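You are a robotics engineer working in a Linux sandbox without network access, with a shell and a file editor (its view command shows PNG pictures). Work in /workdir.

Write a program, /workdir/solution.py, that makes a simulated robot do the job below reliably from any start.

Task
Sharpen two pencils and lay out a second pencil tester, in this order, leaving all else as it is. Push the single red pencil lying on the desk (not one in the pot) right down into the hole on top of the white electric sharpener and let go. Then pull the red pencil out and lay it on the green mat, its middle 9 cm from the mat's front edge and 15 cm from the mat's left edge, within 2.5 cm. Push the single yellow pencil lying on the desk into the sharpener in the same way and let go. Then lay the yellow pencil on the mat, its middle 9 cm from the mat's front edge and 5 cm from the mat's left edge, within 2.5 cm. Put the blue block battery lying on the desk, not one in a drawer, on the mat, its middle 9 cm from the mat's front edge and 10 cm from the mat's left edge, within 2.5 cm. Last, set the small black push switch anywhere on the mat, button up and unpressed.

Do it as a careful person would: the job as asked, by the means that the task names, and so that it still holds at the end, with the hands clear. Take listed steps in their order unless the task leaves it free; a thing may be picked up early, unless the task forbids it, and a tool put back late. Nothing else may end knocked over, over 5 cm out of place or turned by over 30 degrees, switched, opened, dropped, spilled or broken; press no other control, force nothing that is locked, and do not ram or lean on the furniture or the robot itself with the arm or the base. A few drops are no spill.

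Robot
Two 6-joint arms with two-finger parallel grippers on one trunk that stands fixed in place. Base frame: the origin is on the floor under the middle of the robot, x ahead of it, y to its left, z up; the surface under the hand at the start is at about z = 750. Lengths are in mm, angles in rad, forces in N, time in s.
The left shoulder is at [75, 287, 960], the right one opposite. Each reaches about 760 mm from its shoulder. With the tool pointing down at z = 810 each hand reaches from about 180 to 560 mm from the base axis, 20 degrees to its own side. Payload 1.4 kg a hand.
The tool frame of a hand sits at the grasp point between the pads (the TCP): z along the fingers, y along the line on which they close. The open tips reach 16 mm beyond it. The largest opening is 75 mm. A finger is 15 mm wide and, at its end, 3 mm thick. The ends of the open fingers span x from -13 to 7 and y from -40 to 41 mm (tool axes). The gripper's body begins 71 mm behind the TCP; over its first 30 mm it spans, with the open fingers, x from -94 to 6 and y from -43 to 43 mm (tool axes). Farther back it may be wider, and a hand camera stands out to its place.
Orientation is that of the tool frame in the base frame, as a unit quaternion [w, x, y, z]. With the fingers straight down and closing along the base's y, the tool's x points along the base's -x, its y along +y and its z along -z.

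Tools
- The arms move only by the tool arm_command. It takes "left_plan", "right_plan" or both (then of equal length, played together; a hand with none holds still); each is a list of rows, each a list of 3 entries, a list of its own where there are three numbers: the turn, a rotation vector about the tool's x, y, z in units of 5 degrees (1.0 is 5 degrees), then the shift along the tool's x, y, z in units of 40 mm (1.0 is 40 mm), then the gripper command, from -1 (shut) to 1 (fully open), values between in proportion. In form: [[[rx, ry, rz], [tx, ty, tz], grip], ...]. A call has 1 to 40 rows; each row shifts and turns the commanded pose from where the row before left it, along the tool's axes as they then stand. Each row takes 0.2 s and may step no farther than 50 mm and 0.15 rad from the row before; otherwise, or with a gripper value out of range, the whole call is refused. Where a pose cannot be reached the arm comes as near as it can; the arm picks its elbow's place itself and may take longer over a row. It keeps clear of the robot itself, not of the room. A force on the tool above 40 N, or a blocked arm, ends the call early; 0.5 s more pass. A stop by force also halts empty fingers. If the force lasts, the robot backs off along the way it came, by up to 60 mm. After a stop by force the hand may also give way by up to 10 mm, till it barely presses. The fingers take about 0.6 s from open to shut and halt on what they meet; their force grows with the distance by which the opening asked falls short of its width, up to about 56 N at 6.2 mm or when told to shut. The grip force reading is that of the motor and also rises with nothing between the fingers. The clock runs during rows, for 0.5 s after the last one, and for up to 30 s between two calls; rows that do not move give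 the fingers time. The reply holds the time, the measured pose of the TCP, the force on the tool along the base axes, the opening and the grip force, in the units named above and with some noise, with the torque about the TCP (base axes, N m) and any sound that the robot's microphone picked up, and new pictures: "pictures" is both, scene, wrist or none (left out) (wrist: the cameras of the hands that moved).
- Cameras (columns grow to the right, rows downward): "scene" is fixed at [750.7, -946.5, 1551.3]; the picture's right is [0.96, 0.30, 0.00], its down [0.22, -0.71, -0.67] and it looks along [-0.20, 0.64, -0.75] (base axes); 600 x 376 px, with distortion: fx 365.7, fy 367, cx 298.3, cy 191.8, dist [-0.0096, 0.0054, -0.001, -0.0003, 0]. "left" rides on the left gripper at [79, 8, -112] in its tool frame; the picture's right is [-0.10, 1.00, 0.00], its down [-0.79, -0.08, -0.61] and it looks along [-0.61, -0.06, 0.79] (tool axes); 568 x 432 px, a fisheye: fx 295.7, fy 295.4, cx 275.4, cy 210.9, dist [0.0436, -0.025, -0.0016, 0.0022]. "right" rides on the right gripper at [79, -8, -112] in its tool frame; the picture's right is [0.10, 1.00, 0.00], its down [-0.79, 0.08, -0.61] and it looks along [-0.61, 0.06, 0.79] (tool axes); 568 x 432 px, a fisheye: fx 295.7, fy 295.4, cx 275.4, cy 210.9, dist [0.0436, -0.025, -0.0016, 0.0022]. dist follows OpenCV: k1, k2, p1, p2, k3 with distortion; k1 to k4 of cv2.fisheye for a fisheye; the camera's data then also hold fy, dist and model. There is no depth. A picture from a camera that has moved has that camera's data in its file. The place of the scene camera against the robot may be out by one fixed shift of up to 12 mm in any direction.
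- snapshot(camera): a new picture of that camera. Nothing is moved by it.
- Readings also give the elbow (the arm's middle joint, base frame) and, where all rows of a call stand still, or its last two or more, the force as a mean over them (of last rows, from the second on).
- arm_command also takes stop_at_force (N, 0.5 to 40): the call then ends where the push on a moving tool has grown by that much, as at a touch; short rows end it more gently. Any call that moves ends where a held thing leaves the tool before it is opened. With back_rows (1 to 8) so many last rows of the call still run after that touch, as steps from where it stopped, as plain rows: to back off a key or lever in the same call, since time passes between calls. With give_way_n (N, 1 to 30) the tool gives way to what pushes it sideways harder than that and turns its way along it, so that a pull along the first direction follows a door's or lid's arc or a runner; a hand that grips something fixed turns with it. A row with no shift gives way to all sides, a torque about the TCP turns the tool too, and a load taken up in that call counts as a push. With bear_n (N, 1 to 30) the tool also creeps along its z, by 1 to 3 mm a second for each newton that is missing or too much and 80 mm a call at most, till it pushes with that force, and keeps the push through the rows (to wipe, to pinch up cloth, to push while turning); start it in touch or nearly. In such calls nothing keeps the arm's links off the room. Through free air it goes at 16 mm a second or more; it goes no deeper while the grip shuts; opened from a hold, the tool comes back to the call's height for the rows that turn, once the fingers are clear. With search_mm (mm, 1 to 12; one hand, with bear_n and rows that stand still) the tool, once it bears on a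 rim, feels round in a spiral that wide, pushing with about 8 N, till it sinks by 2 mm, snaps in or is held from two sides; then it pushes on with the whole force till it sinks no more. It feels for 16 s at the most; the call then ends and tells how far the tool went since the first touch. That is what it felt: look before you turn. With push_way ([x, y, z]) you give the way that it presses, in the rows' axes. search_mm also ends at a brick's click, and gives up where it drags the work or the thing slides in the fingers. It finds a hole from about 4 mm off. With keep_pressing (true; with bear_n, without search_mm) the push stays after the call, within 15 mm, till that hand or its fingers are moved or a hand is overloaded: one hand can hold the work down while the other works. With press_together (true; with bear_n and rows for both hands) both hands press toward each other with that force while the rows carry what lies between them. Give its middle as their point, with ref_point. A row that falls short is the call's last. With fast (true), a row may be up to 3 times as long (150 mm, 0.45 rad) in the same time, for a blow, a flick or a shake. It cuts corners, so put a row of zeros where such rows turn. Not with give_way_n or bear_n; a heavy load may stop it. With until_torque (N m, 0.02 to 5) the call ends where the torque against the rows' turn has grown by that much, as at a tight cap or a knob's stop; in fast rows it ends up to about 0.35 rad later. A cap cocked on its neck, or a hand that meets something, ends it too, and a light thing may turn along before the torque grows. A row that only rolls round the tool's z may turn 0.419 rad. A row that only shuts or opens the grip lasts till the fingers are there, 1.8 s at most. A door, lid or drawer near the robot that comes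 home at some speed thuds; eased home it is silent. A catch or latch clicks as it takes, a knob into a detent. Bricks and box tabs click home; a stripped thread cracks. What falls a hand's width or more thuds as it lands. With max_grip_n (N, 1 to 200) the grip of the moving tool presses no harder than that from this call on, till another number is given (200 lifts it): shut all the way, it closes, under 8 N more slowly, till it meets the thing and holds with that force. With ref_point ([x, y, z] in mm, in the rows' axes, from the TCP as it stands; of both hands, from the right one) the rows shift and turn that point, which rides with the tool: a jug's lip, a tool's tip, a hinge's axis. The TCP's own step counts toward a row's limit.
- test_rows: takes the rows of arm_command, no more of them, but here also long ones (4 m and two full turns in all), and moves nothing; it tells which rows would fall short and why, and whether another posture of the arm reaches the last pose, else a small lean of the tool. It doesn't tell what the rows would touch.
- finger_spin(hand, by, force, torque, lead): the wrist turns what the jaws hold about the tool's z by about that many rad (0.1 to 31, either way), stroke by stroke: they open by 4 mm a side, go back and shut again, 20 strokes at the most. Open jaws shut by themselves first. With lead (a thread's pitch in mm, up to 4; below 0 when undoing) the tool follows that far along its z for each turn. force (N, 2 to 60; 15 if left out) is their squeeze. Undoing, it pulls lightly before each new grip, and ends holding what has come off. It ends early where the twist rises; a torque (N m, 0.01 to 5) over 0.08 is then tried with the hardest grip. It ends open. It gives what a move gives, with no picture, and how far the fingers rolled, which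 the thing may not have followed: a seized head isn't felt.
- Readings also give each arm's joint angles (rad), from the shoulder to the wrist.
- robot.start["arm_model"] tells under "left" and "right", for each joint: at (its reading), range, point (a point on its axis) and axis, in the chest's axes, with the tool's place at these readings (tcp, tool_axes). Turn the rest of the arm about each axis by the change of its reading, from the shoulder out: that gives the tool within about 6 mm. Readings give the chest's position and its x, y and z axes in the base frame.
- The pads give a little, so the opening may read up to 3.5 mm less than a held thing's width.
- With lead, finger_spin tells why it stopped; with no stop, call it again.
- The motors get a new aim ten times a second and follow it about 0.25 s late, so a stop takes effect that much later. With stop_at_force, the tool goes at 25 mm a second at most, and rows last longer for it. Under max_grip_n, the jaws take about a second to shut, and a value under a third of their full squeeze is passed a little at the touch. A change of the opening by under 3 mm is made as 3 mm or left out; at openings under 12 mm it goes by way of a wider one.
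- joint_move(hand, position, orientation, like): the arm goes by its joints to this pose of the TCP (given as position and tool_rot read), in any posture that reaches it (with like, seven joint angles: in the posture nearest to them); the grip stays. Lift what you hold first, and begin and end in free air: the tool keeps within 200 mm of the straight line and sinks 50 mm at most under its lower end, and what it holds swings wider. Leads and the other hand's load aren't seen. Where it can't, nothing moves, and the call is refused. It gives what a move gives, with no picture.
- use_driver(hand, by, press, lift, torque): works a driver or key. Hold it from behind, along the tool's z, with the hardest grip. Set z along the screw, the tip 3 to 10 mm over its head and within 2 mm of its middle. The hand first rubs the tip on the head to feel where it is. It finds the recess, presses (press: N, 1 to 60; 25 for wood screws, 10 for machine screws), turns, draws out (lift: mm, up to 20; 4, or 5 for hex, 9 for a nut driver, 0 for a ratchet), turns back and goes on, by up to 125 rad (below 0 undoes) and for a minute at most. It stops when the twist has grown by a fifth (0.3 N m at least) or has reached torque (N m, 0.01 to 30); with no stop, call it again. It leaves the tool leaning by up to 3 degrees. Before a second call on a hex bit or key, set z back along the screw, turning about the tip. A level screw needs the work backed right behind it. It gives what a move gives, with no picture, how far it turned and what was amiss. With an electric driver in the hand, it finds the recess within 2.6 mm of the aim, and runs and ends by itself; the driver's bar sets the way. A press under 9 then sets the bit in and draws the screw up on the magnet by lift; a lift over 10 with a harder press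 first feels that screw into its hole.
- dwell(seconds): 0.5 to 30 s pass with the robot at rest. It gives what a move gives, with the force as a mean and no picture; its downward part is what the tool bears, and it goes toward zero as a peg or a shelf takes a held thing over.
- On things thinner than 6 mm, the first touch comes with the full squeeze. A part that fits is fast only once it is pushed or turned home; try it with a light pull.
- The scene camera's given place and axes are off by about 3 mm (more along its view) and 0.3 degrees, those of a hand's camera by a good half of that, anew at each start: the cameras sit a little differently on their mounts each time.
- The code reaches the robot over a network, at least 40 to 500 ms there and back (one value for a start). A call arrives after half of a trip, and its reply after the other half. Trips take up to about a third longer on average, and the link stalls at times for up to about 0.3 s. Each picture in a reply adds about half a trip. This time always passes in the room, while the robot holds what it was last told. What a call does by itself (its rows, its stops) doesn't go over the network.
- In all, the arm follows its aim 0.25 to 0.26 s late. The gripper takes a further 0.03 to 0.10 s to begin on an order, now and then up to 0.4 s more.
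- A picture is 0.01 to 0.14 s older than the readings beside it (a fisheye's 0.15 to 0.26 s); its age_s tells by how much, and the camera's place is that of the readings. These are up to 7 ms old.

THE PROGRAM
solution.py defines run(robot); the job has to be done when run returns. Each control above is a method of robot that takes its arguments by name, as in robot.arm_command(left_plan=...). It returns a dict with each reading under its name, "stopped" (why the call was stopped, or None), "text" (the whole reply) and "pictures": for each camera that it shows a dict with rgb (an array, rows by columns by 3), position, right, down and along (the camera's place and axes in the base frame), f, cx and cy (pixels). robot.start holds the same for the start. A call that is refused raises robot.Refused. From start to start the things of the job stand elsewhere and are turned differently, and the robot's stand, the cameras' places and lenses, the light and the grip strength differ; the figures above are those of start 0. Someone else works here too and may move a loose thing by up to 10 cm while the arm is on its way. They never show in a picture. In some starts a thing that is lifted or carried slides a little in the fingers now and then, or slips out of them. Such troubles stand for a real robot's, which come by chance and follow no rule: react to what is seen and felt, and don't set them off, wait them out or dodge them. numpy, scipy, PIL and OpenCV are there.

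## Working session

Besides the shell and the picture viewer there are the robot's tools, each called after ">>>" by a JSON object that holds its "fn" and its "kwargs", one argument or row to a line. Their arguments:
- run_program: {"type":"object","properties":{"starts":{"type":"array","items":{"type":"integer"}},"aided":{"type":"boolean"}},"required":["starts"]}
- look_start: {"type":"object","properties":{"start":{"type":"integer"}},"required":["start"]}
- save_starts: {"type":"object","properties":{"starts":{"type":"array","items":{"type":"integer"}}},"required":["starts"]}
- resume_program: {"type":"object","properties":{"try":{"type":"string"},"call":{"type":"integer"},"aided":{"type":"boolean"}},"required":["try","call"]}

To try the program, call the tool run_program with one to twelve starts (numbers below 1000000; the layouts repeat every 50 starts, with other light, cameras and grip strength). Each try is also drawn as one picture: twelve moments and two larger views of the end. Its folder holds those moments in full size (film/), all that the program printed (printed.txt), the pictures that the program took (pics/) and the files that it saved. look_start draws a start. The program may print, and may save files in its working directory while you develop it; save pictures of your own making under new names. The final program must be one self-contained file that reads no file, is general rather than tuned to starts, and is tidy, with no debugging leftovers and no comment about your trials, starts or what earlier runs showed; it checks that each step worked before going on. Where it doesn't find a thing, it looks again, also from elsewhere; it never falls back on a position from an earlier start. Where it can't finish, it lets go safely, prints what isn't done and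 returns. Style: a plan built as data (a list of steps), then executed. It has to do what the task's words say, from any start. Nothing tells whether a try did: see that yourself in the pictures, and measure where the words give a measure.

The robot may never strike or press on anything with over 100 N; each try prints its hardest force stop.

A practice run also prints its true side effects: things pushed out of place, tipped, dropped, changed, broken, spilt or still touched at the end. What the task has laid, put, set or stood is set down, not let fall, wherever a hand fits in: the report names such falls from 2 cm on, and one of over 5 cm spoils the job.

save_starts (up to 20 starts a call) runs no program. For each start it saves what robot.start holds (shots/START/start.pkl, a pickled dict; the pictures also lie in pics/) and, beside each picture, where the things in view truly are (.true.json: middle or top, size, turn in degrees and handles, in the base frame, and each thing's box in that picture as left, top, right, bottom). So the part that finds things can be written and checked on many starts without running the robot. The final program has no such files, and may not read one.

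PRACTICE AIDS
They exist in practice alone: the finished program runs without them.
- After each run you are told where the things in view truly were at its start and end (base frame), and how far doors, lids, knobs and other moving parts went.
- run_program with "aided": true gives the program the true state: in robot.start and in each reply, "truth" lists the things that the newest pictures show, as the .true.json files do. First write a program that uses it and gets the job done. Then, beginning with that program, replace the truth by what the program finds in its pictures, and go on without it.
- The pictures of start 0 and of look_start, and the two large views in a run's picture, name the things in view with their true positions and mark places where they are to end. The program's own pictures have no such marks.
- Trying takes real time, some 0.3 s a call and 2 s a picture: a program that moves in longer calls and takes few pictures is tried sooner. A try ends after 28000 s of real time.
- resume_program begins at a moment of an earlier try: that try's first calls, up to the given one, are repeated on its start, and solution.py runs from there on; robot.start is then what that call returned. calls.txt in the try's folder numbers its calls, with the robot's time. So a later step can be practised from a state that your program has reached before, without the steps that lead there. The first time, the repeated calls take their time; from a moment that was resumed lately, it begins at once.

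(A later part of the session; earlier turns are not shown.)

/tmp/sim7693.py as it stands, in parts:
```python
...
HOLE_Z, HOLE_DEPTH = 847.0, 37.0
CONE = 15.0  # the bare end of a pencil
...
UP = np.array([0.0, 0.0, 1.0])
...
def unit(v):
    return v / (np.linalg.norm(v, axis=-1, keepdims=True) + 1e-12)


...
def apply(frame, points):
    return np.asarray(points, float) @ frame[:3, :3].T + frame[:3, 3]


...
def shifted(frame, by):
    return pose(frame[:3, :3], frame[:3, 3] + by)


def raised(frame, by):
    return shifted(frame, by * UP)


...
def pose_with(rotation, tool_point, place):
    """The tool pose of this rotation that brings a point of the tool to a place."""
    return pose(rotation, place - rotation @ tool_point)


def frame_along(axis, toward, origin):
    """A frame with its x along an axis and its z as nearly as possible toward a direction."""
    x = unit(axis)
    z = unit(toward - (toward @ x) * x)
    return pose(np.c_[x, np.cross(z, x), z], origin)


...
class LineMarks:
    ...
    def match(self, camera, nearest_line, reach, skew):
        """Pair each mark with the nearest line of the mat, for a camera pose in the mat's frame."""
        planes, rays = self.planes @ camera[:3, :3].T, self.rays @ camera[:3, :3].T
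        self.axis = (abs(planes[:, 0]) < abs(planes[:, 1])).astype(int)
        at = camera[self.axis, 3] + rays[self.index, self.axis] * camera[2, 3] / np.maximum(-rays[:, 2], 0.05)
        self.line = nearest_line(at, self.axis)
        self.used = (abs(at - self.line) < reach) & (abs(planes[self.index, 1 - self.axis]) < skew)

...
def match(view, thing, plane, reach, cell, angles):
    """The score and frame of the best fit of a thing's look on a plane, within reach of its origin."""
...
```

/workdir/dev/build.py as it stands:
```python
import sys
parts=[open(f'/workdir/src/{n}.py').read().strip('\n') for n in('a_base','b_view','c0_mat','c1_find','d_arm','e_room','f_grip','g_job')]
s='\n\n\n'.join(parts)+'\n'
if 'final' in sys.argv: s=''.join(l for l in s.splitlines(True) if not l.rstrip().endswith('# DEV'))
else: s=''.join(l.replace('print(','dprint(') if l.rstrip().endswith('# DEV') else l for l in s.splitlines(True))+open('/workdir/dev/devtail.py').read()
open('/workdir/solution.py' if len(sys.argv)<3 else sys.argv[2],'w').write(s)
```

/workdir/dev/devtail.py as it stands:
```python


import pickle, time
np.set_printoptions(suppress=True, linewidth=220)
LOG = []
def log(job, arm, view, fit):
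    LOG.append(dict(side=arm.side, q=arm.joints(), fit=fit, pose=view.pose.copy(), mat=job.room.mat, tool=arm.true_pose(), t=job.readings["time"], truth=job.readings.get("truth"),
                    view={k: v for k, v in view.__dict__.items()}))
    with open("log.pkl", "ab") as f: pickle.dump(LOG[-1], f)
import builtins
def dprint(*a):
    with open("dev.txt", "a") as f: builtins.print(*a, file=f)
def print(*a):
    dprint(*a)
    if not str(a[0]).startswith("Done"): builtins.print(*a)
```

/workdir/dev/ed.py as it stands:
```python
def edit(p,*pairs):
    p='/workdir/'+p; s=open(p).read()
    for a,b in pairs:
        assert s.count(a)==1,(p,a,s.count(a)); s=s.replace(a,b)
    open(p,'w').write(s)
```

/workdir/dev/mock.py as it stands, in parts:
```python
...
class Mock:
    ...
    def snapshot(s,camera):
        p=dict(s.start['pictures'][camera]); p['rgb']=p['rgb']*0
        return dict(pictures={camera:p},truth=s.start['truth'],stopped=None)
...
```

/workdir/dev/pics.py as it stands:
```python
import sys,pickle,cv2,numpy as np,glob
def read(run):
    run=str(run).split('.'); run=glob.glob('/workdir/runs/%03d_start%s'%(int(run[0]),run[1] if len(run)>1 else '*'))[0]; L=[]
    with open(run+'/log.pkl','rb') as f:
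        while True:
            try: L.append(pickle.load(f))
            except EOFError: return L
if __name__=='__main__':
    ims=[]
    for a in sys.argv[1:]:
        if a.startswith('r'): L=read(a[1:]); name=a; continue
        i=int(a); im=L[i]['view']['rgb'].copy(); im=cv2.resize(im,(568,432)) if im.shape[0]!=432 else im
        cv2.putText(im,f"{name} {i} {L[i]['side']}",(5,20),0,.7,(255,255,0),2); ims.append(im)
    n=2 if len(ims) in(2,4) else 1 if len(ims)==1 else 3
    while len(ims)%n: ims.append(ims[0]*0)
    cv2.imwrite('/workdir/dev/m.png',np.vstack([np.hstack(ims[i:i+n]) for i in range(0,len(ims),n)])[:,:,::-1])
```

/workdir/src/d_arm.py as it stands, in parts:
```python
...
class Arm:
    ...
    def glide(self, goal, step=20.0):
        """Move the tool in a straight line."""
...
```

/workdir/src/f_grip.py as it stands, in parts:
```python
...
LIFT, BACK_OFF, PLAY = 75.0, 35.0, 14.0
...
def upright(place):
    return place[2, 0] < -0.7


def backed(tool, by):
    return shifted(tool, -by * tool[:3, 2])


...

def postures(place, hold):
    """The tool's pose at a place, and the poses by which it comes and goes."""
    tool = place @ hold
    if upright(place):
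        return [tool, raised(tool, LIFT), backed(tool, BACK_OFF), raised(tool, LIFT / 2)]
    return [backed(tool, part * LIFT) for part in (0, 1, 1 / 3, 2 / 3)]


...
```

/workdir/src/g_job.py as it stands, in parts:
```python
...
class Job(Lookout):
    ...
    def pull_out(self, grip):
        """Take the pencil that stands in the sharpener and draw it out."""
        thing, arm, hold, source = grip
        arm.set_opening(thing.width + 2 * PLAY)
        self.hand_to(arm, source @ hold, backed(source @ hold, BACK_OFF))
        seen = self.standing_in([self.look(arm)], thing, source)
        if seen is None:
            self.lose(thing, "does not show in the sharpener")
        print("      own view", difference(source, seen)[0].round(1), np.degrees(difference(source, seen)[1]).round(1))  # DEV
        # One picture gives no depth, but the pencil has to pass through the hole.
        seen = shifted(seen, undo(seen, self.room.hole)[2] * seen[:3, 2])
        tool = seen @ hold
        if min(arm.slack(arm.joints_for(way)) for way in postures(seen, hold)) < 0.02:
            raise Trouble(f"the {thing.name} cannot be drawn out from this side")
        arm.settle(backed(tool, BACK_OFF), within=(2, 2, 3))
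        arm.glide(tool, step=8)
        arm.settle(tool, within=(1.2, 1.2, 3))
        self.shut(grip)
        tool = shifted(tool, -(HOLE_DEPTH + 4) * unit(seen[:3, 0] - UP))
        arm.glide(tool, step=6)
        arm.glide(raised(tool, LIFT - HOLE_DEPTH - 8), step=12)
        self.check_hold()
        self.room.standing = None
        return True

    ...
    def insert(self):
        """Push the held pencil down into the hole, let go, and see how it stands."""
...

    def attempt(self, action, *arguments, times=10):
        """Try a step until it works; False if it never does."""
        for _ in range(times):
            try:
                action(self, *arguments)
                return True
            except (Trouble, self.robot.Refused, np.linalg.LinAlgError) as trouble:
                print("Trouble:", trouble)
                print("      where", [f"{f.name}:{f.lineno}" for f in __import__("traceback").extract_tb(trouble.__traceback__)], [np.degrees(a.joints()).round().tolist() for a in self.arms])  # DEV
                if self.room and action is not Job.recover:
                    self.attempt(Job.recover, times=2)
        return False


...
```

>>> {"fn": "run_program", "kwargs": {
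  "starts": [3609,16,20,17],
  "aided": true
}}

```text
start 3609: the program ran to its end; ended at 429 s after 216 calls; force stops 0; side effects: none; picture: runs/029_start3609/film.png
truly, at the start (base frame, mm): blunt pencil middle [302.0, 218.0, 753.0], turned 45.0 degrees; sharpener hole top [262.0, 502.0, 810.0], turned -45.0 degrees; craft mat middle [718.0, 294.0, 751.0], turned -45.0 degrees; blunt pencil middle [251.0, 282.0, 753.0], turned -135.0 degrees; block battery middle [371.0, 229.0, 759.0], turned -45.0 degrees; push switch middle [223.0, 60.0, 753.0], turned -9.0 degrees; electric pencil sharpener middle [262.0, 502.0, 798.0], turned -45.0 degrees; shavings drawer middle [251.0, 491.0, 764.0], slid to 0.0 (shut 0.0, open 48.0); acrylic bar middle [136.0, 552.0, 752.0], turned -43.0 degrees; copper strip middle [180.0, 605.0, 751.0], turned -36.0 degrees; sharpener cord middle [375.0, 626.0, 763.0]; beech block middle [100.0, 540.0, 754.0], turned -58.0 degrees; steel bar middle [144.0, 593.0, 752.0], turned -51.0 degrees; block battery middle [470.0, 590.0, 774.0], turned -60.0 degrees; glass test dish middle [53.0, 647.0, 765.0], turned -45.0 degrees; led middle [331.0, 831.0, 959.0], turned 51.0 degrees
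truly, at the end (base frame, mm): blunt pencil middle [518.0, 303.0, 756.0], turned 44.0 degrees; sharpener hole top [261.0, 502.0, 810.0], turned -45.0 degrees; craft mat middle [718.0, 294.0, 751.0], turned -45.0 degrees; blunt pencil middle [448.0, 374.0, 756.0], turned 43.0 degrees; block battery middle [481.0, 341.0, 762.0], turned -45.0 degrees; push switch middle [517.0, 236.0, 756.0], turned 90.0 degrees; electric pencil sharpener middle [261.0, 502.0, 798.0], turned -45.0 degrees; shavings drawer middle [251.0, 491.0, 764.0], slid to 0.0 (shut 0.0, open 48.0); acrylic bar middle [136.0, 552.0, 752.0], turned -43.0 degrees; beech block middle [100.0, 540.0, 754.0], turned -58.0 degrees; steel bar middle [144.0, 593.0, 752.0], turned -51.0 degrees; push switch button middle [517.0, 236.0, 762.0], slid to -0.0 (shut 0.0, open 2.0); sharpener cord middle [375.0, 626.0, 763.0]; block battery middle [470.0, 590.0, 774.0], turned -60.0 degrees; glass test dish middle [53.0, 647.0, 765.0], turned -45.0 degrees
truly, parts that move: shavings drawer slides from 0 (shut) to 48 (open) mm: 0 at the start, 0 to 0 on the way, 0 at the end; push switch button slides from 0 (shut) to 2 (open) mm: -0 at the start, -0 to -0 on the way, -0 at the end; sharpener power switch turns from -10 (shut) to 10 (open) degrees: 10 at the start, 10 to 10 on the way, 10 at the end; middle right parts cabinet drawer slides from 0 (shut) to 125 (open) mm: 0 at the start, 0 to 0 on the way, 0 at the end; top right parts cabinet drawer slides from 0 (shut) to 125 (open) mm: 0 at the start, 0 to 0 on the way, 0 at the end; lamp button slides from 0 (shut) to 3 (open) mm: -0 at the start, -0 to -0 on the way, -0 at the end
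Trouble: the hands' cameras saw too little of the mat
Trouble: the yellow pencil does not show over the sharpener
Trouble: the right hand gets no view of the sharpener
Trouble: the right hand gets no view of the sharpener
Trouble: the right hand gets no view of the sharpener
Trouble: the yellow pencil has to be taken anew

start 16: the program ran to its end; ended at 401 s after 192 calls; force stops 0; side effects: none; picture: runs/029_start16/film.png
truly, at the start (base frame, mm): blunt pencil middle [304.0, -9.0, 753.0], turned 0.0 degrees; sharpener hole top [490.0, 170.0, 810.0], turned -90.0 degrees; craft mat middle [666.0, -300.0, 751.0], turned -90.0 degrees; blunt pencil middle [347.0, 20.0, 753.0], turned 180.0 degrees; block battery middle [374.0, -100.0, 759.0], turned -90.0 degrees; push switch middle [195.0, -137.0, 753.0], turned -72.0 degrees; push switch button middle [195.0, -137.0, 759.0], slid to -0.0 (shut 0.0, open 2.0); electric pencil sharpener middle [490.0, 170.0, 798.0], turned -90.0 degrees; shavings drawer middle [475.0, 170.0, 764.0], slid to 0.0 (shut 0.0, open 48.0); beech block middle [403.0, 311.0, 754.0], turned -103.0 degrees; acrylic bar middle [437.0, 294.0, 752.0], turned -88.0 degrees; glued pencil middle [627.0, -218.0, 762.0], turned 9.0 degrees; steel bar middle [471.0, 318.0, 752.0], turned -96.0 degrees; glued pencil middle [631.0, -252.0, 762.0], turned 9.0 degrees; copper strip middle [505.0, 300.0, 751.0], turned -81.0 degrees; taped battery middle [644.0, -232.0, 762.0], turned -81.0 degrees
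truly, at the end (base frame, mm): blunt pencil middle [534.0, -158.0, 756.0], turned 0.0 degrees; sharpener hole top [482.0, 173.0, 810.0], turned -83.0 degrees; craft mat middle [666.0, -300.0, 751.0], turned -90.0 degrees; blunt pencil middle [531.0, -54.0, 756.0], turned -1.0 degrees; block battery middle [533.0, -95.0, 762.0], turned -90.0 degrees; push switch middle [478.0, -198.0, 756.0], turned 0.0 degrees; beech block middle [403.0, 311.0, 754.0], turned -103.0 degrees; acrylic bar middle [437.0, 294.0, 752.0], turned -88.0 degrees; finished pencil tester middle [272.0, 550.0, 762.0], turned -90.0 degrees; glass test dish middle [445.0, 420.0, 765.0], turned -90.0 degrees; steel bar middle [471.0, 318.0, 752.0], turned -96.0 degrees; water beaker middle [440.0, 525.0, 796.0], turned -90.0 degrees; electric pencil sharpener middle [482.0, 173.0, 798.0], turned -83.0 degrees; copper strip middle [505.0, 300.0, 751.0], turned -81.0 degrees; shavings drawer middle [467.0, 172.0, 764.0], slid to 0.0 (shut 0.0, open 48.0); tape strip middle [499.0, -447.0, 754.0], its own corners [[480.0, -437.0, 754.0], [479.0, -456.0, 754.0], [518.0, -457.0, 758.0], [518.0, -438.0, 758.0]], 100% lying open
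truly, parts that move: push switch button slides from 0 (shut) to 2 (open) mm: -0 at the start, -0 to -0 on the way, -0 at the end; shavings drawer slides from 0 (shut) to 48 (open) mm: 0 at the start, 0 to 0 on the way, 0 at the end; tester button slides from 0 (shut) to 2 (open) mm: -0 at the start, -0 to -0 on the way, -0 at the end; top right parts cabinet drawer slides from 0 (shut) to 125 (open) mm: 0 at the start, 0 to 0 on the way, 0 at the end; sharpener power switch turns from -10 (shut) to 10 (open) degrees: 10 at the start, 10 to 10 on the way, 10 at the end; lamp button slides from 0 (shut) to 3 (open) mm: -0 at the start, -0 to -0 on the way, -0 at the end; middle right parts cabinet drawer slides from 0 (shut) to 125 (open) mm: 0 at the start, 0 to 0 on the way, 0 at the end

start 20: the program ran to its end; ended at 350 s after 169 calls; force stops 0; side effects: none; picture: runs/029_start20/film.png
truly, at the start (base frame, mm): blunt pencil middle [348.0, 6.0, 753.0], turned 0.0 degrees; sharpener hole top [490.0, 220.0, 810.0], turned -90.0 degrees; craft mat middle [666.0, -250.0, 751.0], turned -90.0 degrees; blunt pencil middle [312.0, 114.0, 753.0], turned 180.0 degrees; block battery middle [374.0, -50.0, 759.0], turned -90.0 degrees; push switch middle [212.0, 16.0, 753.0], turned -108.0 degrees; push switch button middle [212.0, 16.0, 759.0], slid to -0.0 (shut 0.0, open 2.0); electric pencil sharpener middle [490.0, 220.0, 798.0], turned -90.0 degrees; shavings drawer middle [475.0, 220.0, 764.0], slid to 0.0 (shut 0.0, open 48.0); beech block middle [403.0, 361.0, 754.0], turned -103.0 degrees; acrylic bar middle [437.0, 344.0, 752.0], turned -88.0 degrees; steel bar middle [471.0, 368.0, 752.0], turned -96.0 degrees; copper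 strip middle [505.0, 350.0, 751.0], turned -81.0 degrees; glued pencil middle [627.0, -168.0, 762.0], turned 9.0 degrees; wire middle [636.0, -180.0, 772.0]; glued pencil middle [631.0, -202.0, 762.0], turned 9.0 degrees
truly, at the end (base frame, mm): blunt pencil middle [529.0, -104.0, 756.0], turned -1.0 degrees; sharpener hole top [490.0, 220.0, 810.0], turned -90.0 degrees; craft mat middle [666.0, -250.0, 751.0], turned -90.0 degrees; blunt pencil middle [532.0, -4.0, 756.0], turned -1.0 degrees; block battery middle [535.0, -47.0, 762.0], turned -90.0 degrees; push switch middle [485.0, -149.0, 756.0], turned -180.0 degrees; beech block middle [403.0, 361.0, 754.0], turned -103.0 degrees; acrylic bar middle [437.0, 344.0, 752.0], turned -88.0 degrees; steel bar middle [471.0, 368.0, 752.0], turned -96.0 degrees; glass test dish middle [445.0, 470.0, 765.0], turned -90.0 degrees; electric pencil sharpener middle [490.0, 220.0, 798.0], turned -90.0 degrees; shavings drawer middle [475.0, 220.0, 764.0], slid to 0.0 (shut 0.0, open 48.0); finished pencil tester middle [272.0, 600.0, 762.0], turned -90.0 degrees; tape strip middle [499.0, -397.0, 754.0], its own corners [[480.0, -387.0, 754.0], [479.0, -406.0, 754.0], [518.0, -407.0, 758.0], [518.0, -388.0, 758.0]], 100% lying open; copper strip middle [505.0, 350.0, 751.0], turned -81.0 degrees; tape strip middle [501.0, -430.0, 754.0], its own corners [[481.0, -421.0, 754.0], [481.0, -440.0, 754.0], [520.0, -439.0, 758.0], [520.0, -420.0, 758.0]], 100% lying open
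truly, parts that move: push switch button slides from 0 (shut) to 2 (open) mm: -0 at the start, -0 to -0 on the way, -0 at the end; shavings drawer slides from 0 (shut) to 48 (open) mm: 0 at the start, 0 to 0 on the way, 0 at the end; tester button slides from 0 (shut) to 2 (open) mm: -0 at the start, -0 to -0 on the way, -0 at the end; top right parts cabinet drawer slides from 0 (shut) to 125 (open) mm: 0 at the start, 0 to 0 on the way, 0 at the end; middle right parts cabinet drawer slides from 0 (shut) to 125 (open) mm: 0 at the start, 0 to 0 on the way, 0 at the end

start 17: the program ran to its end; ended at 355 s after 193 calls; force stops 0; side effects: none; picture: runs/029_start17/film.png
truly, at the start (base frame, mm): blunt pencil middle [421.0, -83.0, 753.0], turned -45.0 degrees; sharpener hole top [679.0, -14.0, 810.0], turned -135.0 degrees; craft mat middle [471.0, -471.0, 751.0], turned -135.0 degrees; blunt pencil middle [470.0, 13.0, 753.0], turned 135.0 degrees; block battery middle [406.0, -123.0, 759.0], turned -135.0 degrees; push switch middle [305.0, 69.0, 753.0], turned -1.0 degrees; tape strip middle [249.0, -457.0, 754.0], its own corners [[242.0, -436.0, 754.0], [229.0, -449.0, 754.0], [255.0, -477.0, 758.0], [269.0, -464.0, 758.0]], 100% lying open; tape strip middle [227.0, -481.0, 754.0], its own corners [[219.0, -461.0, 754.0], [206.0, -475.0, 754.0], [234.0, -501.0, 758.0], [247.0, -487.0, 758.0]], 100% lying open; release card middle [227.0, -481.0, 753.0], turned -132.0 degrees; glued pencil middle [481.0, -412.0, 762.0], turned -36.0 degrees; tape strip middle [205.0, -506.0, 754.0], its own corners [[195.0, -486.0, 754.0], [183.0, -501.0, 754.0], [214.0, -525.0, 758.0], [226.0, -511.0, 758.0]], 100% lying open; glued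 pencil middle [502.0, -385.0, 762.0], turned -36.0 degrees; wire middle [499.0, -400.0, 772.0]; taped battery middle [503.0, -407.0, 762.0], turned -126.0 degrees; led middle [146.0, -524.0, 756.0], turned -115.0 degrees; pencil middle [244.0, -590.0, 756.0], turned -47.0 degrees
truly, at the end (base frame, mm): blunt pencil middle [479.0, -271.0, 756.0], turned 135.0 degrees; sharpener hole top [679.0, -14.0, 810.0], turned -135.0 degrees; craft mat middle [471.0, -471.0, 751.0], turned -135.0 degrees; blunt pencil middle [548.0, -194.0, 756.0], turned -56.0 degrees; block battery middle [517.0, -233.0, 762.0], turned -135.0 degrees; push switch middle [415.0, -271.0, 756.0], turned -45.0 degrees; tape strip middle [227.0, -481.0, 754.0], its own corners [[219.0, -461.0, 754.0], [206.0, -475.0, 754.0], [235.0, -501.0, 758.0], [247.0, -487.0, 758.0]], 100% lying open; release card middle [227.0, -481.0, 753.0], turned -132.0 degrees; tape strip middle [205.0, -506.0, 754.0], its own corners [[195.0, -486.0, 754.0], [184.0, -501.0, 754.0], [214.0, -525.0, 758.0], [226.0, -511.0, 758.0]], 100% lying open; led middle [146.0, -524.0, 756.0], turned -115.0 degrees; glued pencil middle [481.0, -412.0, 762.0], turned -36.0 degrees; pencil middle [244.0, -590.0, 756.0], turned -47.0 degrees; glued pencil middle [502.0, -385.0, 762.0], turned -36.0 degrees; brass wool tin middle [67.0, -527.0, 766.0], turned -135.0 degrees; taped battery middle [503.0, -407.0, 762.0], turned -126.0 degrees; pencil middle [226.0, -615.0, 756.0], turned -43.0 degrees
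truly, parts that move: shavings drawer slides from 0 (shut) to 48 (open) mm: 0 at the start, 0 to 0 on the way, 0 at the end; push switch button slides from 0 (shut) to 2 (open) mm: -0 at the start, -0 to -0 on the way, -0 at the end; top right parts cabinet drawer slides from 0 (shut) to 125 (open) mm: 0 at the start, 0 to 0 on the way, 0 at the end; sharpener power switch turns from -10 (shut) to 10 (open) degrees: 10 at the start, 10 to 10 on the way, 10 at the end
```

```bash
cd /workdir && python3 dev/t30.py 29; python3 - <<'E'
import sys; sys.path.insert(0,'dev')
import pics,numpy as np
L=pics.read('29.16'); old=None
for i,e in enumerate(L):
    s=[t for t in e['truth'] if t['name']=='electric pencil sharpener']
    if s and (s[0]['centre'],s[0]['yaw'])!=old: old=(s[0]['centre'],s[0]['yaw']); print(i,e['t'],old)
E
grep -v "notice\|ring \|sight" runs/029_start16/dev.txt | cut -c1-150 | sed -n '10,95p' | grep -v "press"
```

```text
029_start16 left fit [7.79, 0.81, -2.0, -1.7, 0.43, 10.0]
029_start16 left fit [6.06, 0.82, -0.49, 2.4, -0.49, 14.0]
029_start17 right no  [6.1, 0.1, -0.58, -4.3, -1.3, 8.0]
029_start17 right no  [4.49, 0.1, 0.84, -1.3, -1.84, 15.0]
029_start20 left fit [6.63, 0.82, -0.72, -1.1, -0.06, 11.0]
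029_start20 left fit [6.55, 0.79, -1.46, 1.3, 0.59, 12.0]
029_start3609 left fit [3.11, 0.75, -1.7, -0.5, 0.12, 24.0]
029_start3609 left fit [7.43, 0.76, -2.92, -2.1, 2.42, 11.0]
0 0.0 ([490.0, 170.0, 798.0], -90.0)
29 249.4 ([482.0, 173.0, 798.0], -83.0)
Done: look over the desk
    grip red pencil left cost 6.6 z [ 0.14  0.   -0.99] x 1.0 along -11.0 [  63.   41.  104.   40.   98. -112.]
      slack 0.11 0.14 
      look 9 left 55 no fit
      look 10 left 58 no fit
      shut 6.5 53.8
      slack 0.43 0.62 upright
      look 11 left 78 no fit
      look 12 right 84 [ 1.3  0.1 -0.2] [-0.1  0.2 -0.2] [0.4 0.8 1. ]
      look 13 right 89 [-0.   1.7 -0.8] [0.2 0.1 0.3] [0.7 1.1 1. ]
      in hand [ 2.5 -2.7 -1.8] [-1.  0.  0.]
      look 14 right 92 [ 0.3  1.  -0.7] [0.  0.1 0.1] [0.7 1.  1. ]
      near [-0.8  0.8  7.4] [-0.2 -1.   7.9]
      in 4 [-0.6  0.6 -5.4] [-0.2, 0.5, 1.9]
      in 13 [ -0.    0.  -13.1] [-0.1, 0.8, 2.3]
      look 15 left 109 [-1.  -1.5  0.7] [-0.6  0.2 -0.6] [2.2 3.3 1.9]
      look 16 right 109 [-0.4  0.3  0. ] [0.  0.1 0.2] [0.7 1.  1. ]
      standing (array([  1.7,  -0.2, -36. ]), array([ 0.03, -0.  , -1.  ]), array([33. ,  0.1, -0.6]))
Done: push the red pencil into the sharpener
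    grip red pencil left cost 5.47 z [ 0.53  0.   -0.85] x -0.8 along -43.0 [-6. 34. 99. 37. 30. 98.]
      slack 0.35 0.48 upright
      look 17 left 126 [-0.   1.2 -0.5] [-0.1 -0.   0. ] [0.7 0.6 0.8]
      standing (array([  0.3,   1.5, -38. ]), array([ 0.06,  0.  , -1.  ]), array([31. , -1.5, -1.7]))
      own view [-3.2  1.3 -0.1] [ 0.3 -1.5  0. ]
      shut 6.8 54.5
      slack 0.33 0.64 
      look 18 left 141 [ 0.4 -0.8 -0.8] [ 0.1  0.  -0.1] [0.1 0.2 0.2]
      look 19 left 156 [-0.2 -0.6 -0.5] [ 0.1  0.  -0.1] [0.1 0.2 0.2]
Done: lay the red pencil on the mat
    grip yellow pencil right cost 0.47 z [-0.  0. -1.] x 1.0 along -20.0 [44. 53. 76. 46. 89. 42.]
      slack 0.74 0.52 
      look 20 right 171 [ 0.9  0.  -0.4] [-0.3 -0.   0. ] [0.5 0.5 0.7]
      look 21 right 174 [ 0.5 -0.2  0.2] [-0.3  0.1 -0. ] [0.7 0.6 0.7]
      shut 6.5 54.1
      slack 0.51 0.58 upright
      look 22 right 188 no fit
      look 23 left 193 [-0.2 -2.8 -0. ] [-0.   0.  -0.2] [1.2 1.6 1.4]
      look 24 left 196 no fit
      in hand [-1.7  4.5 -2.4] [-0. -0.  0.]
      look 25 left 203 no fit
      near [-0.6 -0.7  7.2] [-0.6 -1.7  7.2]
      in 4 [-0.6 -0.2 -1.2] [-0.5, 1.2, 1.6]
      in 13 [ -1.2   0.3 -13.7] [-1.1, -0.7, 1.6]
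      look 26 right 220 no fit
      look 27 left 220 no fit
      standing (array([  1.7,   0.6, -34.5]), array([ 0.05,  0.07, -1.  ]), array([40.5,  1.8, -0. ]))
Done: push the yellow pencil into the sharpener
    grip yellow pencil left cost 2.03 z [ 0.53  0.   -0.85] x -0.8 along -20.0 [ -4.  34. 102.  33.  34.  99.]
      slack 0.34 0.46 upright
      look 28 left 235 [-0.3  1.2 -0.5] [-0.1 -0.1 -0. ] [0.8 0.7 0.9]
      standing (array([  1.5,   0. , -36.7]), array([ 0.05,  0.07, -1.  ]), array([38.3, -0.8,  2.4]))
      own view [-0.3 -0.7 -0. ] [-0. -0. -0.]
      shut 5.8 53.9
      slack 0.54 0.71 
      look 29 left 249 [ 0.4 -0.1  0.4] [-0.   0.2 -0.1] [0.1 0.2 0.2]
      look 30 left 264 [ 0.1 -0.6  0. ] [-0.   0.1 -0.2] [0.1 0.2 0.2]
Done: lay the yellow pencil on the mat
    grip block battery right cost 0.56 z [ 0.28  0.   -0.96] x -1.0 along 0.0 [ 35.  30. 119.  13.  98.  29.]
      slack 0.98 1.0 
      look 31 right 276 [0.3 0.6 0. ] [ 0.1 -0.   0. ] [0.3 0.5 0.4]
      look 32 right 279 [-0.8  0.8  0.2] [0.1 0.  0.3] [0.5 0.5 0.4]
      shut 25.5 53.5
      slack 0.75 0.77 
      look 33 right 292 [-0.7  0.8 -0.5] [0.1 0.1 0.1] [0.1 0.2 0.1]
      look 34 right 304 [ 0.3 -1.2 -1. ] [0.1 0.2 0. ] [0.1 0.2 0.1]
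Done: put the battery on the mat
      look 35 right 308 [ 0.9 -1.1 -0.5] [-0.2 -0.  -0. ] [0.2 0.6 0.4]
      look 36 right 312 [-0.4  0.   0.3] [-0.1  0.2  0. ] [0.4 0.6 0.5]
      look 37 right 315 [1.7 1.2 0.3] [ 0.   0.  -0.1] [1.2 1.3 0.9]
```

```bash
cd /workdir && cat > dev/t31.py <<'E'
import sys,glob,os,re; sys.path.insert(0,'/workdir/dev')
import pics,numpy as np
n0=int(sys.argv[1]); tot=0
for run in sorted(glob.glob('/workdir/runs/0*')):
    n=int(os.path.basename(run)[:3])
    if n<n0 or not os.path.exists(run+'/dev.txt'): continue
    L=pics.read(f"{n}.{run.split('start')[1]}"); old=None
    if not L[0].get('truth'): continue
    lines=open(run+'/dev.txt').read().split('\n'); tot+=sum('own view' in l for l in lines)
    for i,e in enumerate(L):
        s=[t for t in e['truth'] if t['name']=='electric pencil sharpener']
        if s:
            now=np.r_[s[0]['centre'][:2],s[0]['yaw']]
            if old is not None and abs(now-old).max()>=2:
                k=[j for j,l in enumerate(lines) if re.match(r'\s+look %d '%i,l)][0]
                st=[l for l in lines[:k] if 'standing' in l or 'in hand' in l][-1]; g=[l for l in lines[:k] if 'grip ' in l][-1]
                print(os.path.basename(run),i,(now-old).tolist(),re.sub(r'\s+|array',' ',st)[:100],'|',re.sub(r'\s+',' ',g)[6:])
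            old=now
print(tot,'pull-outs')
E
python3 dev/t31.py 14
```

```text
028_start3609 29 [-3.0, 0.0, 3.0]  standing ( ([ -0.5, -1.9, -38.1]),  ([ 0.01, 0.04, -1. ]),  ([37. , -3.4, 0.3])) | yellow pencil left cost 1.8 z [ 0.41 0. -0.91] x -0.9 along -5.0 [-83. 27. 130. 45. 27. 60.]
029_start16 29 [-8.0, 3.0, 7.0]  standing ( ([ 1.5, 0. , -36.7]),  ([ 0.05, 0.07, -1. ]),  ([38.3, -0.8, 2.4])) | yellow pencil left cost 2.03 z [ 0.53 0. -0.85] x -0.8 along -20.0 [ -4. 34. 102. 33. 34. 99.]
85 pull-outs
```

```bash
cd /workdir && awk '$2>233 && $2<251' runs/029_start16/calls.txt; cat > solution.py <<'E'
import numpy as np
def run(robot):
    s = robot.start
    print(s["time"], s["left_position"], s["left_wrist_force"], s["left_gripper_width"])
    for cam in ("scene", "left"):
        r = robot.snapshot(camera=cam)
    for t in r["truth"]:
        if t["name"] == "electric pencil sharpener" or t["name"] == "blunt pencil" and t["centre"][2] > 770: print(t)
E
```

```text
105 235.2 s arm_command
106 235.5 s snapshot
107 238.5 s arm_command
108 240.1 s arm_command
109 242.7 s arm_command
110 244.5 s arm_command
111 249.4 s arm_command
112 249.7 s snapshot
```

>>> {"fn": "resume_program", "kwargs": {
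  "try": "029_start16",
  "call": 108,
  "aided": true
}}

```text
start 16: the program ran to its end; ended at 241 s after 2 calls; force stops 0; side effects: blunt pencil is still touched; picture: runs/030_start16/film.png
truly, at the start (base frame, mm): blunt pencil middle [304.0, -9.0, 753.0], turned 0.0 degrees; sharpener hole top [490.0, 170.0, 810.0], turned -90.0 degrees; craft mat middle [666.0, -300.0, 751.0], turned -90.0 degrees; blunt pencil middle [347.0, 20.0, 753.0], turned 180.0 degrees; block battery middle [374.0, -100.0, 759.0], turned -90.0 degrees; push switch middle [195.0, -137.0, 753.0], turned -72.0 degrees; push switch button middle [195.0, -137.0, 759.0], slid to -0.0 (shut 0.0, open 2.0); electric pencil sharpener middle [490.0, 170.0, 798.0], turned -90.0 degrees; shavings drawer middle [475.0, 170.0, 764.0], slid to 0.0 (shut 0.0, open 48.0); beech block middle [403.0, 311.0, 754.0], turned -103.0 degrees; acrylic bar middle [437.0, 294.0, 752.0], turned -88.0 degrees; glued pencil middle [627.0, -218.0, 762.0], turned 9.0 degrees; steel bar middle [471.0, 318.0, 752.0], turned -96.0 degrees; glued pencil middle [631.0, -252.0, 762.0], turned 9.0 degrees; copper strip middle [505.0, 300.0, 751.0], turned -81.0 degrees; taped battery middle [644.0, -232.0, 762.0], turned -81.0 degrees
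truly, at the end (base frame, mm): blunt pencil middle [534.0, -158.0, 756.0], turned 0.0 degrees; sharpener hole top [490.0, 170.0, 810.0], turned -89.0 degrees; craft mat middle [666.0, -300.0, 751.0], turned -90.0 degrees; blunt pencil middle [487.0, 165.0, 885.0], turned 66.0 degrees; block battery middle [374.0, -100.0, 759.0], turned -90.0 degrees; push switch middle [195.0, -137.0, 753.0], turned -72.0 degrees; electric pencil sharpener middle [490.0, 170.0, 799.0], turned -89.0 degrees; shavings drawer middle [475.0, 170.0, 764.0], slid to 0.0 (shut 0.0, open 48.0); copper strip middle [505.0, 300.0, 751.0], turned -81.0 degrees; acrylic bar middle [437.0, 294.0, 752.0], turned -88.0 degrees; steel bar middle [471.0, 318.0, 752.0], turned -96.0 degrees; beech block middle [403.0, 311.0, 754.0], turned -103.0 degrees; sharpener cord middle [658.0, 177.0, 763.0]; block battery middle [700.0, 85.0, 774.0], turned -105.0 degrees; glass test dish middle [445.0, 420.0, 765.0], turned -90.0 degrees; battery meter middle [650.0, 400.0, 762.0], turned -90.0 degrees
truly, parts that move: push switch button slides from 0 (shut) to 2 (open) mm: -0 at the start, -0 to -0 on the way, -0 at the end; shavings drawer slides from 0 (shut) to 48 (open) mm: 0 at the start, 0 to 0 on the way, 0 at the end; tester button slides from 0 (shut) to 2 (open) mm: -0 at the start, -0 to -0 on the way, -0 at the end; sharpener power switch turns from -10 (shut) to 10 (open) degrees: 10 at the start, 10 to 10 on the way, 10 at the end
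240.1 [484.9, 169.5, 914.4] [-0.1, 1.2, 0.6] 5.8
{'name': 'blunt pencil', 'centre': [487.0, 165.0, 885.0], 'size': [150.0, 8.0, 7.0], 'yaw': 66.0, 'tilt': 96, 'foot_top_z': [810.0, 960.0]}
{'name': 'electric pencil sharpener', 'centre': [490.0, 170.0, 799.0], 'size': [76.0, 80.0, 97.0], 'yaw': -89.0, 'tilt': 0, 'foot_top_z': [750.0, 847.0]}
```

>>> {"fn": "resume_program", "kwargs": {
  "try": "029_start16",
  "call": 109,
  "aided": true
}}

```text
start 16: the program ran to its end; ended at 244 s after 2 calls; force stops 0; side effects: blunt pencil is still touched; picture: runs/031_start16/film.png
truly, at the start (base frame, mm): blunt pencil middle [304.0, -9.0, 753.0], turned 0.0 degrees; sharpener hole top [490.0, 170.0, 810.0], turned -90.0 degrees; craft mat middle [666.0, -300.0, 751.0], turned -90.0 degrees; blunt pencil middle [347.0, 20.0, 753.0], turned 180.0 degrees; block battery middle [374.0, -100.0, 759.0], turned -90.0 degrees; push switch middle [195.0, -137.0, 753.0], turned -72.0 degrees; push switch button middle [195.0, -137.0, 759.0], slid to -0.0 (shut 0.0, open 2.0); electric pencil sharpener middle [490.0, 170.0, 798.0], turned -90.0 degrees; shavings drawer middle [475.0, 170.0, 764.0], slid to 0.0 (shut 0.0, open 48.0); beech block middle [403.0, 311.0, 754.0], turned -103.0 degrees; acrylic bar middle [437.0, 294.0, 752.0], turned -88.0 degrees; glued pencil middle [627.0, -218.0, 762.0], turned 9.0 degrees; steel bar middle [471.0, 318.0, 752.0], turned -96.0 degrees; glued pencil middle [631.0, -252.0, 762.0], turned 9.0 degrees; copper strip middle [505.0, 300.0, 751.0], turned -81.0 degrees; taped battery middle [644.0, -232.0, 762.0], turned -81.0 degrees
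truly, at the end (base frame, mm): blunt pencil middle [534.0, -158.0, 756.0], turned 0.0 degrees; sharpener hole top [482.0, 173.0, 810.0], turned -83.0 degrees; craft mat middle [666.0, -300.0, 751.0], turned -90.0 degrees; blunt pencil middle [483.0, 167.0, 921.0], turned 77.0 degrees; block battery middle [374.0, -100.0, 759.0], turned -90.0 degrees; push switch middle [195.0, -137.0, 753.0], turned -72.0 degrees; electric pencil sharpener middle [482.0, 173.0, 798.0], turned -83.0 degrees; shavings drawer middle [467.0, 172.0, 764.0], slid to 0.0 (shut 0.0, open 48.0); acrylic bar middle [437.0, 294.0, 752.0], turned -88.0 degrees; copper strip middle [505.0, 300.0, 751.0], turned -81.0 degrees; steel bar middle [471.0, 318.0, 752.0], turned -96.0 degrees; beech block middle [403.0, 311.0, 754.0], turned -103.0 degrees; sharpener cord middle [655.0, 184.0, 763.0]; block battery middle [700.0, 85.0, 774.0], turned -105.0 degrees; glass test dish middle [445.0, 420.0, 765.0], turned -90.0 degrees; battery meter middle [650.0, 400.0, 762.0], turned -90.0 degrees
truly, parts that move: push switch button slides from 0 (shut) to 2 (open) mm: -0 at the start, -0 to -0 on the way, -0 at the end; shavings drawer slides from 0 (shut) to 48 (open) mm: 0 at the start, 0 to 0 on the way, 0 at the end
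242.7 [482.0, 170.6, 951.2] [-0.4, 0.4, -2.3] 5.8
{'name': 'blunt pencil', 'centre': [483.0, 167.0, 921.0], 'size': [150.0, 8.0, 7.0], 'yaw': 78.0, 'tilt': 96, 'foot_top_z': [846.0, 996.0]}
{'name': 'electric pencil sharpener', 'centre': [482.0, 173.0, 798.0], 'size': [76.0, 80.0, 97.0], 'yaw': -83.0, 'tilt': 0, 'foot_top_z': [750.0, 847.0]}
```

>>> {"fn": "resume_program", "kwargs": {
  "try": "029_start16",
  "call": 110,
  "aided": true
}}

```text
start 16: the program ran to its end; ended at 245 s after 2 calls; force stops 0; side effects: blunt pencil is still touched; picture: runs/032_start16/film.png
truly, at the start (base frame, mm): blunt pencil middle [304.0, -9.0, 753.0], turned 0.0 degrees; sharpener hole top [490.0, 170.0, 810.0], turned -90.0 degrees; craft mat middle [666.0, -300.0, 751.0], turned -90.0 degrees; blunt pencil middle [347.0, 20.0, 753.0], turned 180.0 degrees; block battery middle [374.0, -100.0, 759.0], turned -90.0 degrees; push switch middle [195.0, -137.0, 753.0], turned -72.0 degrees; push switch button middle [195.0, -137.0, 759.0], slid to -0.0 (shut 0.0, open 2.0); electric pencil sharpener middle [490.0, 170.0, 798.0], turned -90.0 degrees; shavings drawer middle [475.0, 170.0, 764.0], slid to 0.0 (shut 0.0, open 48.0); beech block middle [403.0, 311.0, 754.0], turned -103.0 degrees; acrylic bar middle [437.0, 294.0, 752.0], turned -88.0 degrees; glued pencil middle [627.0, -218.0, 762.0], turned 9.0 degrees; steel bar middle [471.0, 318.0, 752.0], turned -96.0 degrees; glued pencil middle [631.0, -252.0, 762.0], turned 9.0 degrees; copper strip middle [505.0, 300.0, 751.0], turned -81.0 degrees; taped battery middle [644.0, -232.0, 762.0], turned -81.0 degrees
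truly, at the end (base frame, mm): blunt pencil middle [534.0, -158.0, 756.0], turned 0.0 degrees; sharpener hole top [482.0, 173.0, 810.0], turned -83.0 degrees; craft mat middle [666.0, -300.0, 751.0], turned -90.0 degrees; blunt pencil middle [485.0, 166.0, 960.0], turned 69.0 degrees; block battery middle [374.0, -100.0, 759.0], turned -90.0 degrees; push switch middle [195.0, -137.0, 753.0], turned -72.0 degrees; electric pencil sharpener middle [482.0, 173.0, 798.0], turned -83.0 degrees; shavings drawer middle [467.0, 172.0, 764.0], slid to 0.0 (shut 0.0, open 48.0); acrylic bar middle [437.0, 294.0, 752.0], turned -88.0 degrees; copper strip middle [505.0, 300.0, 751.0], turned -81.0 degrees; steel bar middle [471.0, 318.0, 752.0], turned -96.0 degrees; beech block middle [403.0, 311.0, 754.0], turned -103.0 degrees; sharpener cord middle [655.0, 184.0, 763.0]; block battery middle [700.0, 85.0, 774.0], turned -105.0 degrees; glass test dish middle [445.0, 420.0, 765.0], turned -90.0 degrees; led middle [771.0, 353.0, 959.0], turned 6.0 degrees
truly, parts that move: push switch button slides from 0 (shut) to 2 (open) mm: -0 at the start, -0 to -0 on the way, -0 at the end; shavings drawer slides from 0 (shut) to 48 (open) mm: 0 at the start, 0 to 0 on the way, 0 at the end; top right parts cabinet drawer slides from 0 (shut) to 125 (open) mm: 0 at the start, 0 to 0 on the way, 0 at the end
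244.5 [483.3, 170.2, 989.4] [-0.2, 0.1, -2.2] 5.8
{'name': 'blunt pencil', 'centre': [485.0, 166.0, 960.0], 'size': [150.0, 8.0, 7.0], 'yaw': 69.0, 'tilt': 96, 'foot_top_z': [885.0, 1035.0]}
{'name': 'electric pencil sharpener', 'centre': [482.0, 173.0, 798.0], 'size': [76.0, 80.0, 97.0], 'yaw': -83.0, 'tilt': 0, 'foot_top_z': [750.0, 847.0]}
```

```bash
cd /workdir && python3 - <<'E'
import sys; sys.path.insert(0,'/workdir/dev')
from ed import edit
edit('src/f_grip.py',
('''def postures(place, hold):
    """The tool's pose at a place, and the poses by which it comes and goes."""
    tool = place @ hold
    if upright(place):
        return [tool, raised(tool, LIFT), backed(tool, BACK_OFF), raised(tool, LIFT / 2)]
''','''def straightened(place):
    """The frame of a pencil in the sharpener, set upright about the middle of its barrel in the bore."""
    pivot = np.array([(HOLE_Z - (HOLE_DEPTH - CONE) / 2 - place[2, 3]) / place[2, 0], 0, 0])
    return pose_with(frame_along(-UP, place[:3, 2], 0)[:3, :3], pivot, apply(place, pivot))


def postures(place, hold):
    """The tool's pose at a place, and the poses by which it comes and goes."""
    tool = place @ hold
    if upright(place):
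        straight = straightened(place) @ hold
        return [tool, raised(straight, LIFT), backed(tool, BACK_OFF), raised(straight, LIFT / 2)]
'''))
edit('src/g_job.py',
('''        tool = shifted(tool, -(HOLE_DEPTH + 4) * unit(seen[:3, 0] - UP))
        arm.glide(tool, step=6)
        arm.glide(raised(tool, LIFT - HOLE_DEPTH - 8), step=12)
''','''        for height, step in ((6, 4), (HOLE_DEPTH + 4, 6), (LIFT - 4, 12)):
            arm.glide(raised(straightened(seen) @ hold, height), step)
'''),
('''"""Take the pencil that stands in the sharpener and draw it out."""''','''"""Take the pencil that stands in the sharpener, set it upright so that it does not jam, and draw it out."""'''))
E
python3 dev/build.py; grep -v "notice\|press" runs/029_start3609/dev.txt | cut -c1-190 | sed -n '/Done: lay the red/,/Done: push the yellow/p' | head -60; python3 dev/pics.py r29.3609 13 14 23 24 25 26
```

```text
Done: lay the red pencil on the mat
    grip yellow pencil left cost 4.36 z [ 0.14  0.   -0.99] x 1.0 along -37.0 [-13.  25. 132.  29.  85.  30.]
      slack 0.75 0.7 
      look 21 left 168 no fit
      look 22 left 171 no fit
      shut 6.4 60.0
      slack 0.12 0.33 upright
      look 23 left 187 no fit
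      look 24 right 196 [-0.9  0.3 -1.6] [-0.2  0.2  0.1] [2.7 3.  1.8]
      ring 0.86 [ 50.5 171.7  94. ]
      ring 0.86 [ 50.5 171.7  94. ]
      sight 0.78 [ 5.  3. -0.]
      sight 0.19 [49.   0.5  0. ]
      sight 0.78 [ 5.  3. -0.]
Trouble: the yellow pencil does not show over the sharpener
      where ['attempt:1562', 'sharpen:1512', 'insert:1446', 'hold_over_hole:1420'] [[-79.0, -32.0, 156.0, -11.0, 22.0, -24.0], [74.0, 49.0, 61.0, 14.0, 81.0, -104.0]]
      slack 0.2 0.19 upright
      look 25 left 211 no fit
Trouble: the right hand gets no view of the sharpener
      where ['attempt:1562', 'sharpen:1512', 'insert:1446', 'hold_over_hole:1414', 'watch_hole:1138'] [[-9.0, -24.0, 149.0, 4.0, 167.0, 36.0], [-10.0, -8.0, 105.0, 83.0, 90.0, -9.0]]
      slack 0.2 0.19 upright
      look 26 left 213 no fit
Trouble: the right hand gets no view of the sharpener
      where ['attempt:1562', 'sharpen:1512', 'insert:1446', 'hold_over_hole:1414', 'watch_hole:1138'] [[-10.0, -25.0, 148.0, 4.0, 167.0, 36.0], [-10.0, -8.0, 105.0, 83.0, 90.0, -9.0]]
      slack 0.2 0.19 upright
      look 27 left 214 no fit
Trouble: the right hand gets no view of the sharpener
      where ['attempt:1562', 'sharpen:1512', 'insert:1446', 'hold_over_hole:1414', 'watch_hole:1138'] [[-10.0, -24.0, 148.0, 5.0, 167.0, 37.0], [-10.0, -7.0, 105.0, 83.0, 90.0, -9.0]]
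      slack 0.77 0.53 
      look 28 left 222 [0.9 2.1 0.6] [-0.1  0.1  0.2] [0.2 0.1 0.1]
      look 29 left 233 [ 0.3  1.  -0.4] [-0.2  0.1  0.1] [0.2 0.1 0.1]
Trouble: the yellow pencil has to be taken anew
      where ['attempt:1562', 'sharpen:1512', 'insert:1446', 'hold_over_hole:1410', 'target_for_load:1374'] [[5.0, 38.0, 87.0, 58.0, 97.0, -71.0], [-10.0, -8.0, 105.0, 83.0, 90.0, -9.0]]
    grip yellow pencil left cost 3.0 z [ 0.41  0.   -0.91] x -0.9 along -5.0 [ -5.  42.  98.  44. 113.  99.]
      slack 0.34 0.25 
      look 30 left 244 [ 2.  -2.9 -0.2] [ 0.  -0.1 -0.1] [0.1 0.2 0.1]
      look 31 left 248 [ 0.6 -1.5  0.5] [-0. -0. -0.] [0.1 0.1 0.1]
      shut 6.4 60.1
      slack 0.44 0.38 upright
      look 32 left 260 [-0.4  0.  -0.5] [ 0.   0.  -0.2] [0.6 0.4 0.7]
      look 33 right 271 no fit
      look 34 right 278 [-2.5 -0.4 -0.9] [-0.  -0.1  0.4] [1.3 1.6 1.9]
      ring 0.89 [ 51.5 172.   94. ]
      ring 0.9 [ 51.2 168.8  94. ]
      ring 0.89 [ 51.4 171.9  94. ]
      ring 0.9 [ 51.  168.7  94. ]
      sight 0.9 [ 2.   5.5 -0. ]
      sight 0.74 [ 1.  6. -0.]
      sight 0.9 [-0.5  0.   0. ]
      sight 0.74 [ 0.5 -0.  -0. ]
      in hand [ 6.  -1.7 -1.2] [-0.5  0.8  0. ]
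      look 35 right 282 [-1.2 -0.8 -0.4] [-0.  -0.1  0.4] [1.3 1.7 1.8]
      ring 0.9 [ 51.  168.7  94. ]
      sight 0.75 [0. 0. 0.]
      sight 0.75 [ 0.  -0.5 -0. ]
      near [ 0.4 -0.9  8.2] [-1.1  0.1  8.2]
      in 4 [ 0.4  0.5 -4.2] [1.9, -0.5, 1.1]
      in 13 [  0.2  -0.3 -14.1] [0.3, -0.6, 1.1]
      look 36 left 298 [-0.3 -0.6  0.5] [ 0.  -0.  -0.2] [0.6 0.5 0.8]
      look 37 right 298 [-1.1 -0.5  0.1] [-0.  -0.1  0.3] [1.3 1.8 1.9]
```

View /workdir/dev/m.png

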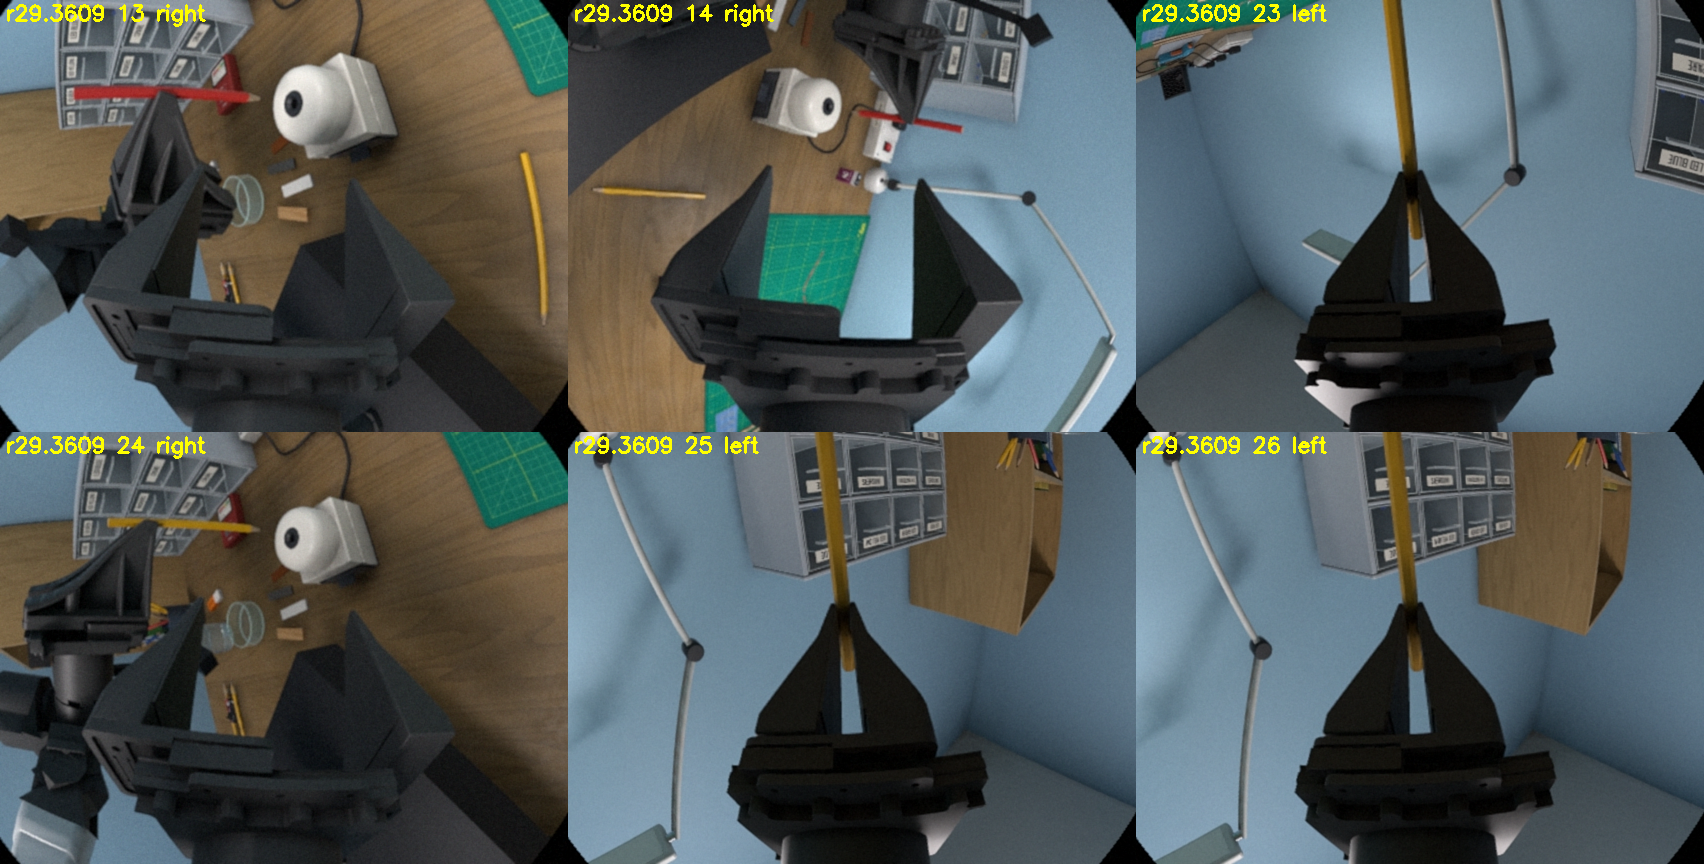

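```bash
cd /workdir && sed -i 's/def attempt(self, action, \*arguments, times=10)/def attempt(self, action, *arguments, times=15)/' src/g_job.py && python3 dev/build.py && grep -n "times=" solution.py | cut -c1-120
```

```text
1564:    def attempt(self, action, *arguments, times=15):
1574:                    self.attempt(Job.recover, times=2)
1597:    if job.room and not job.attempt(Job.finish, times=3):
```

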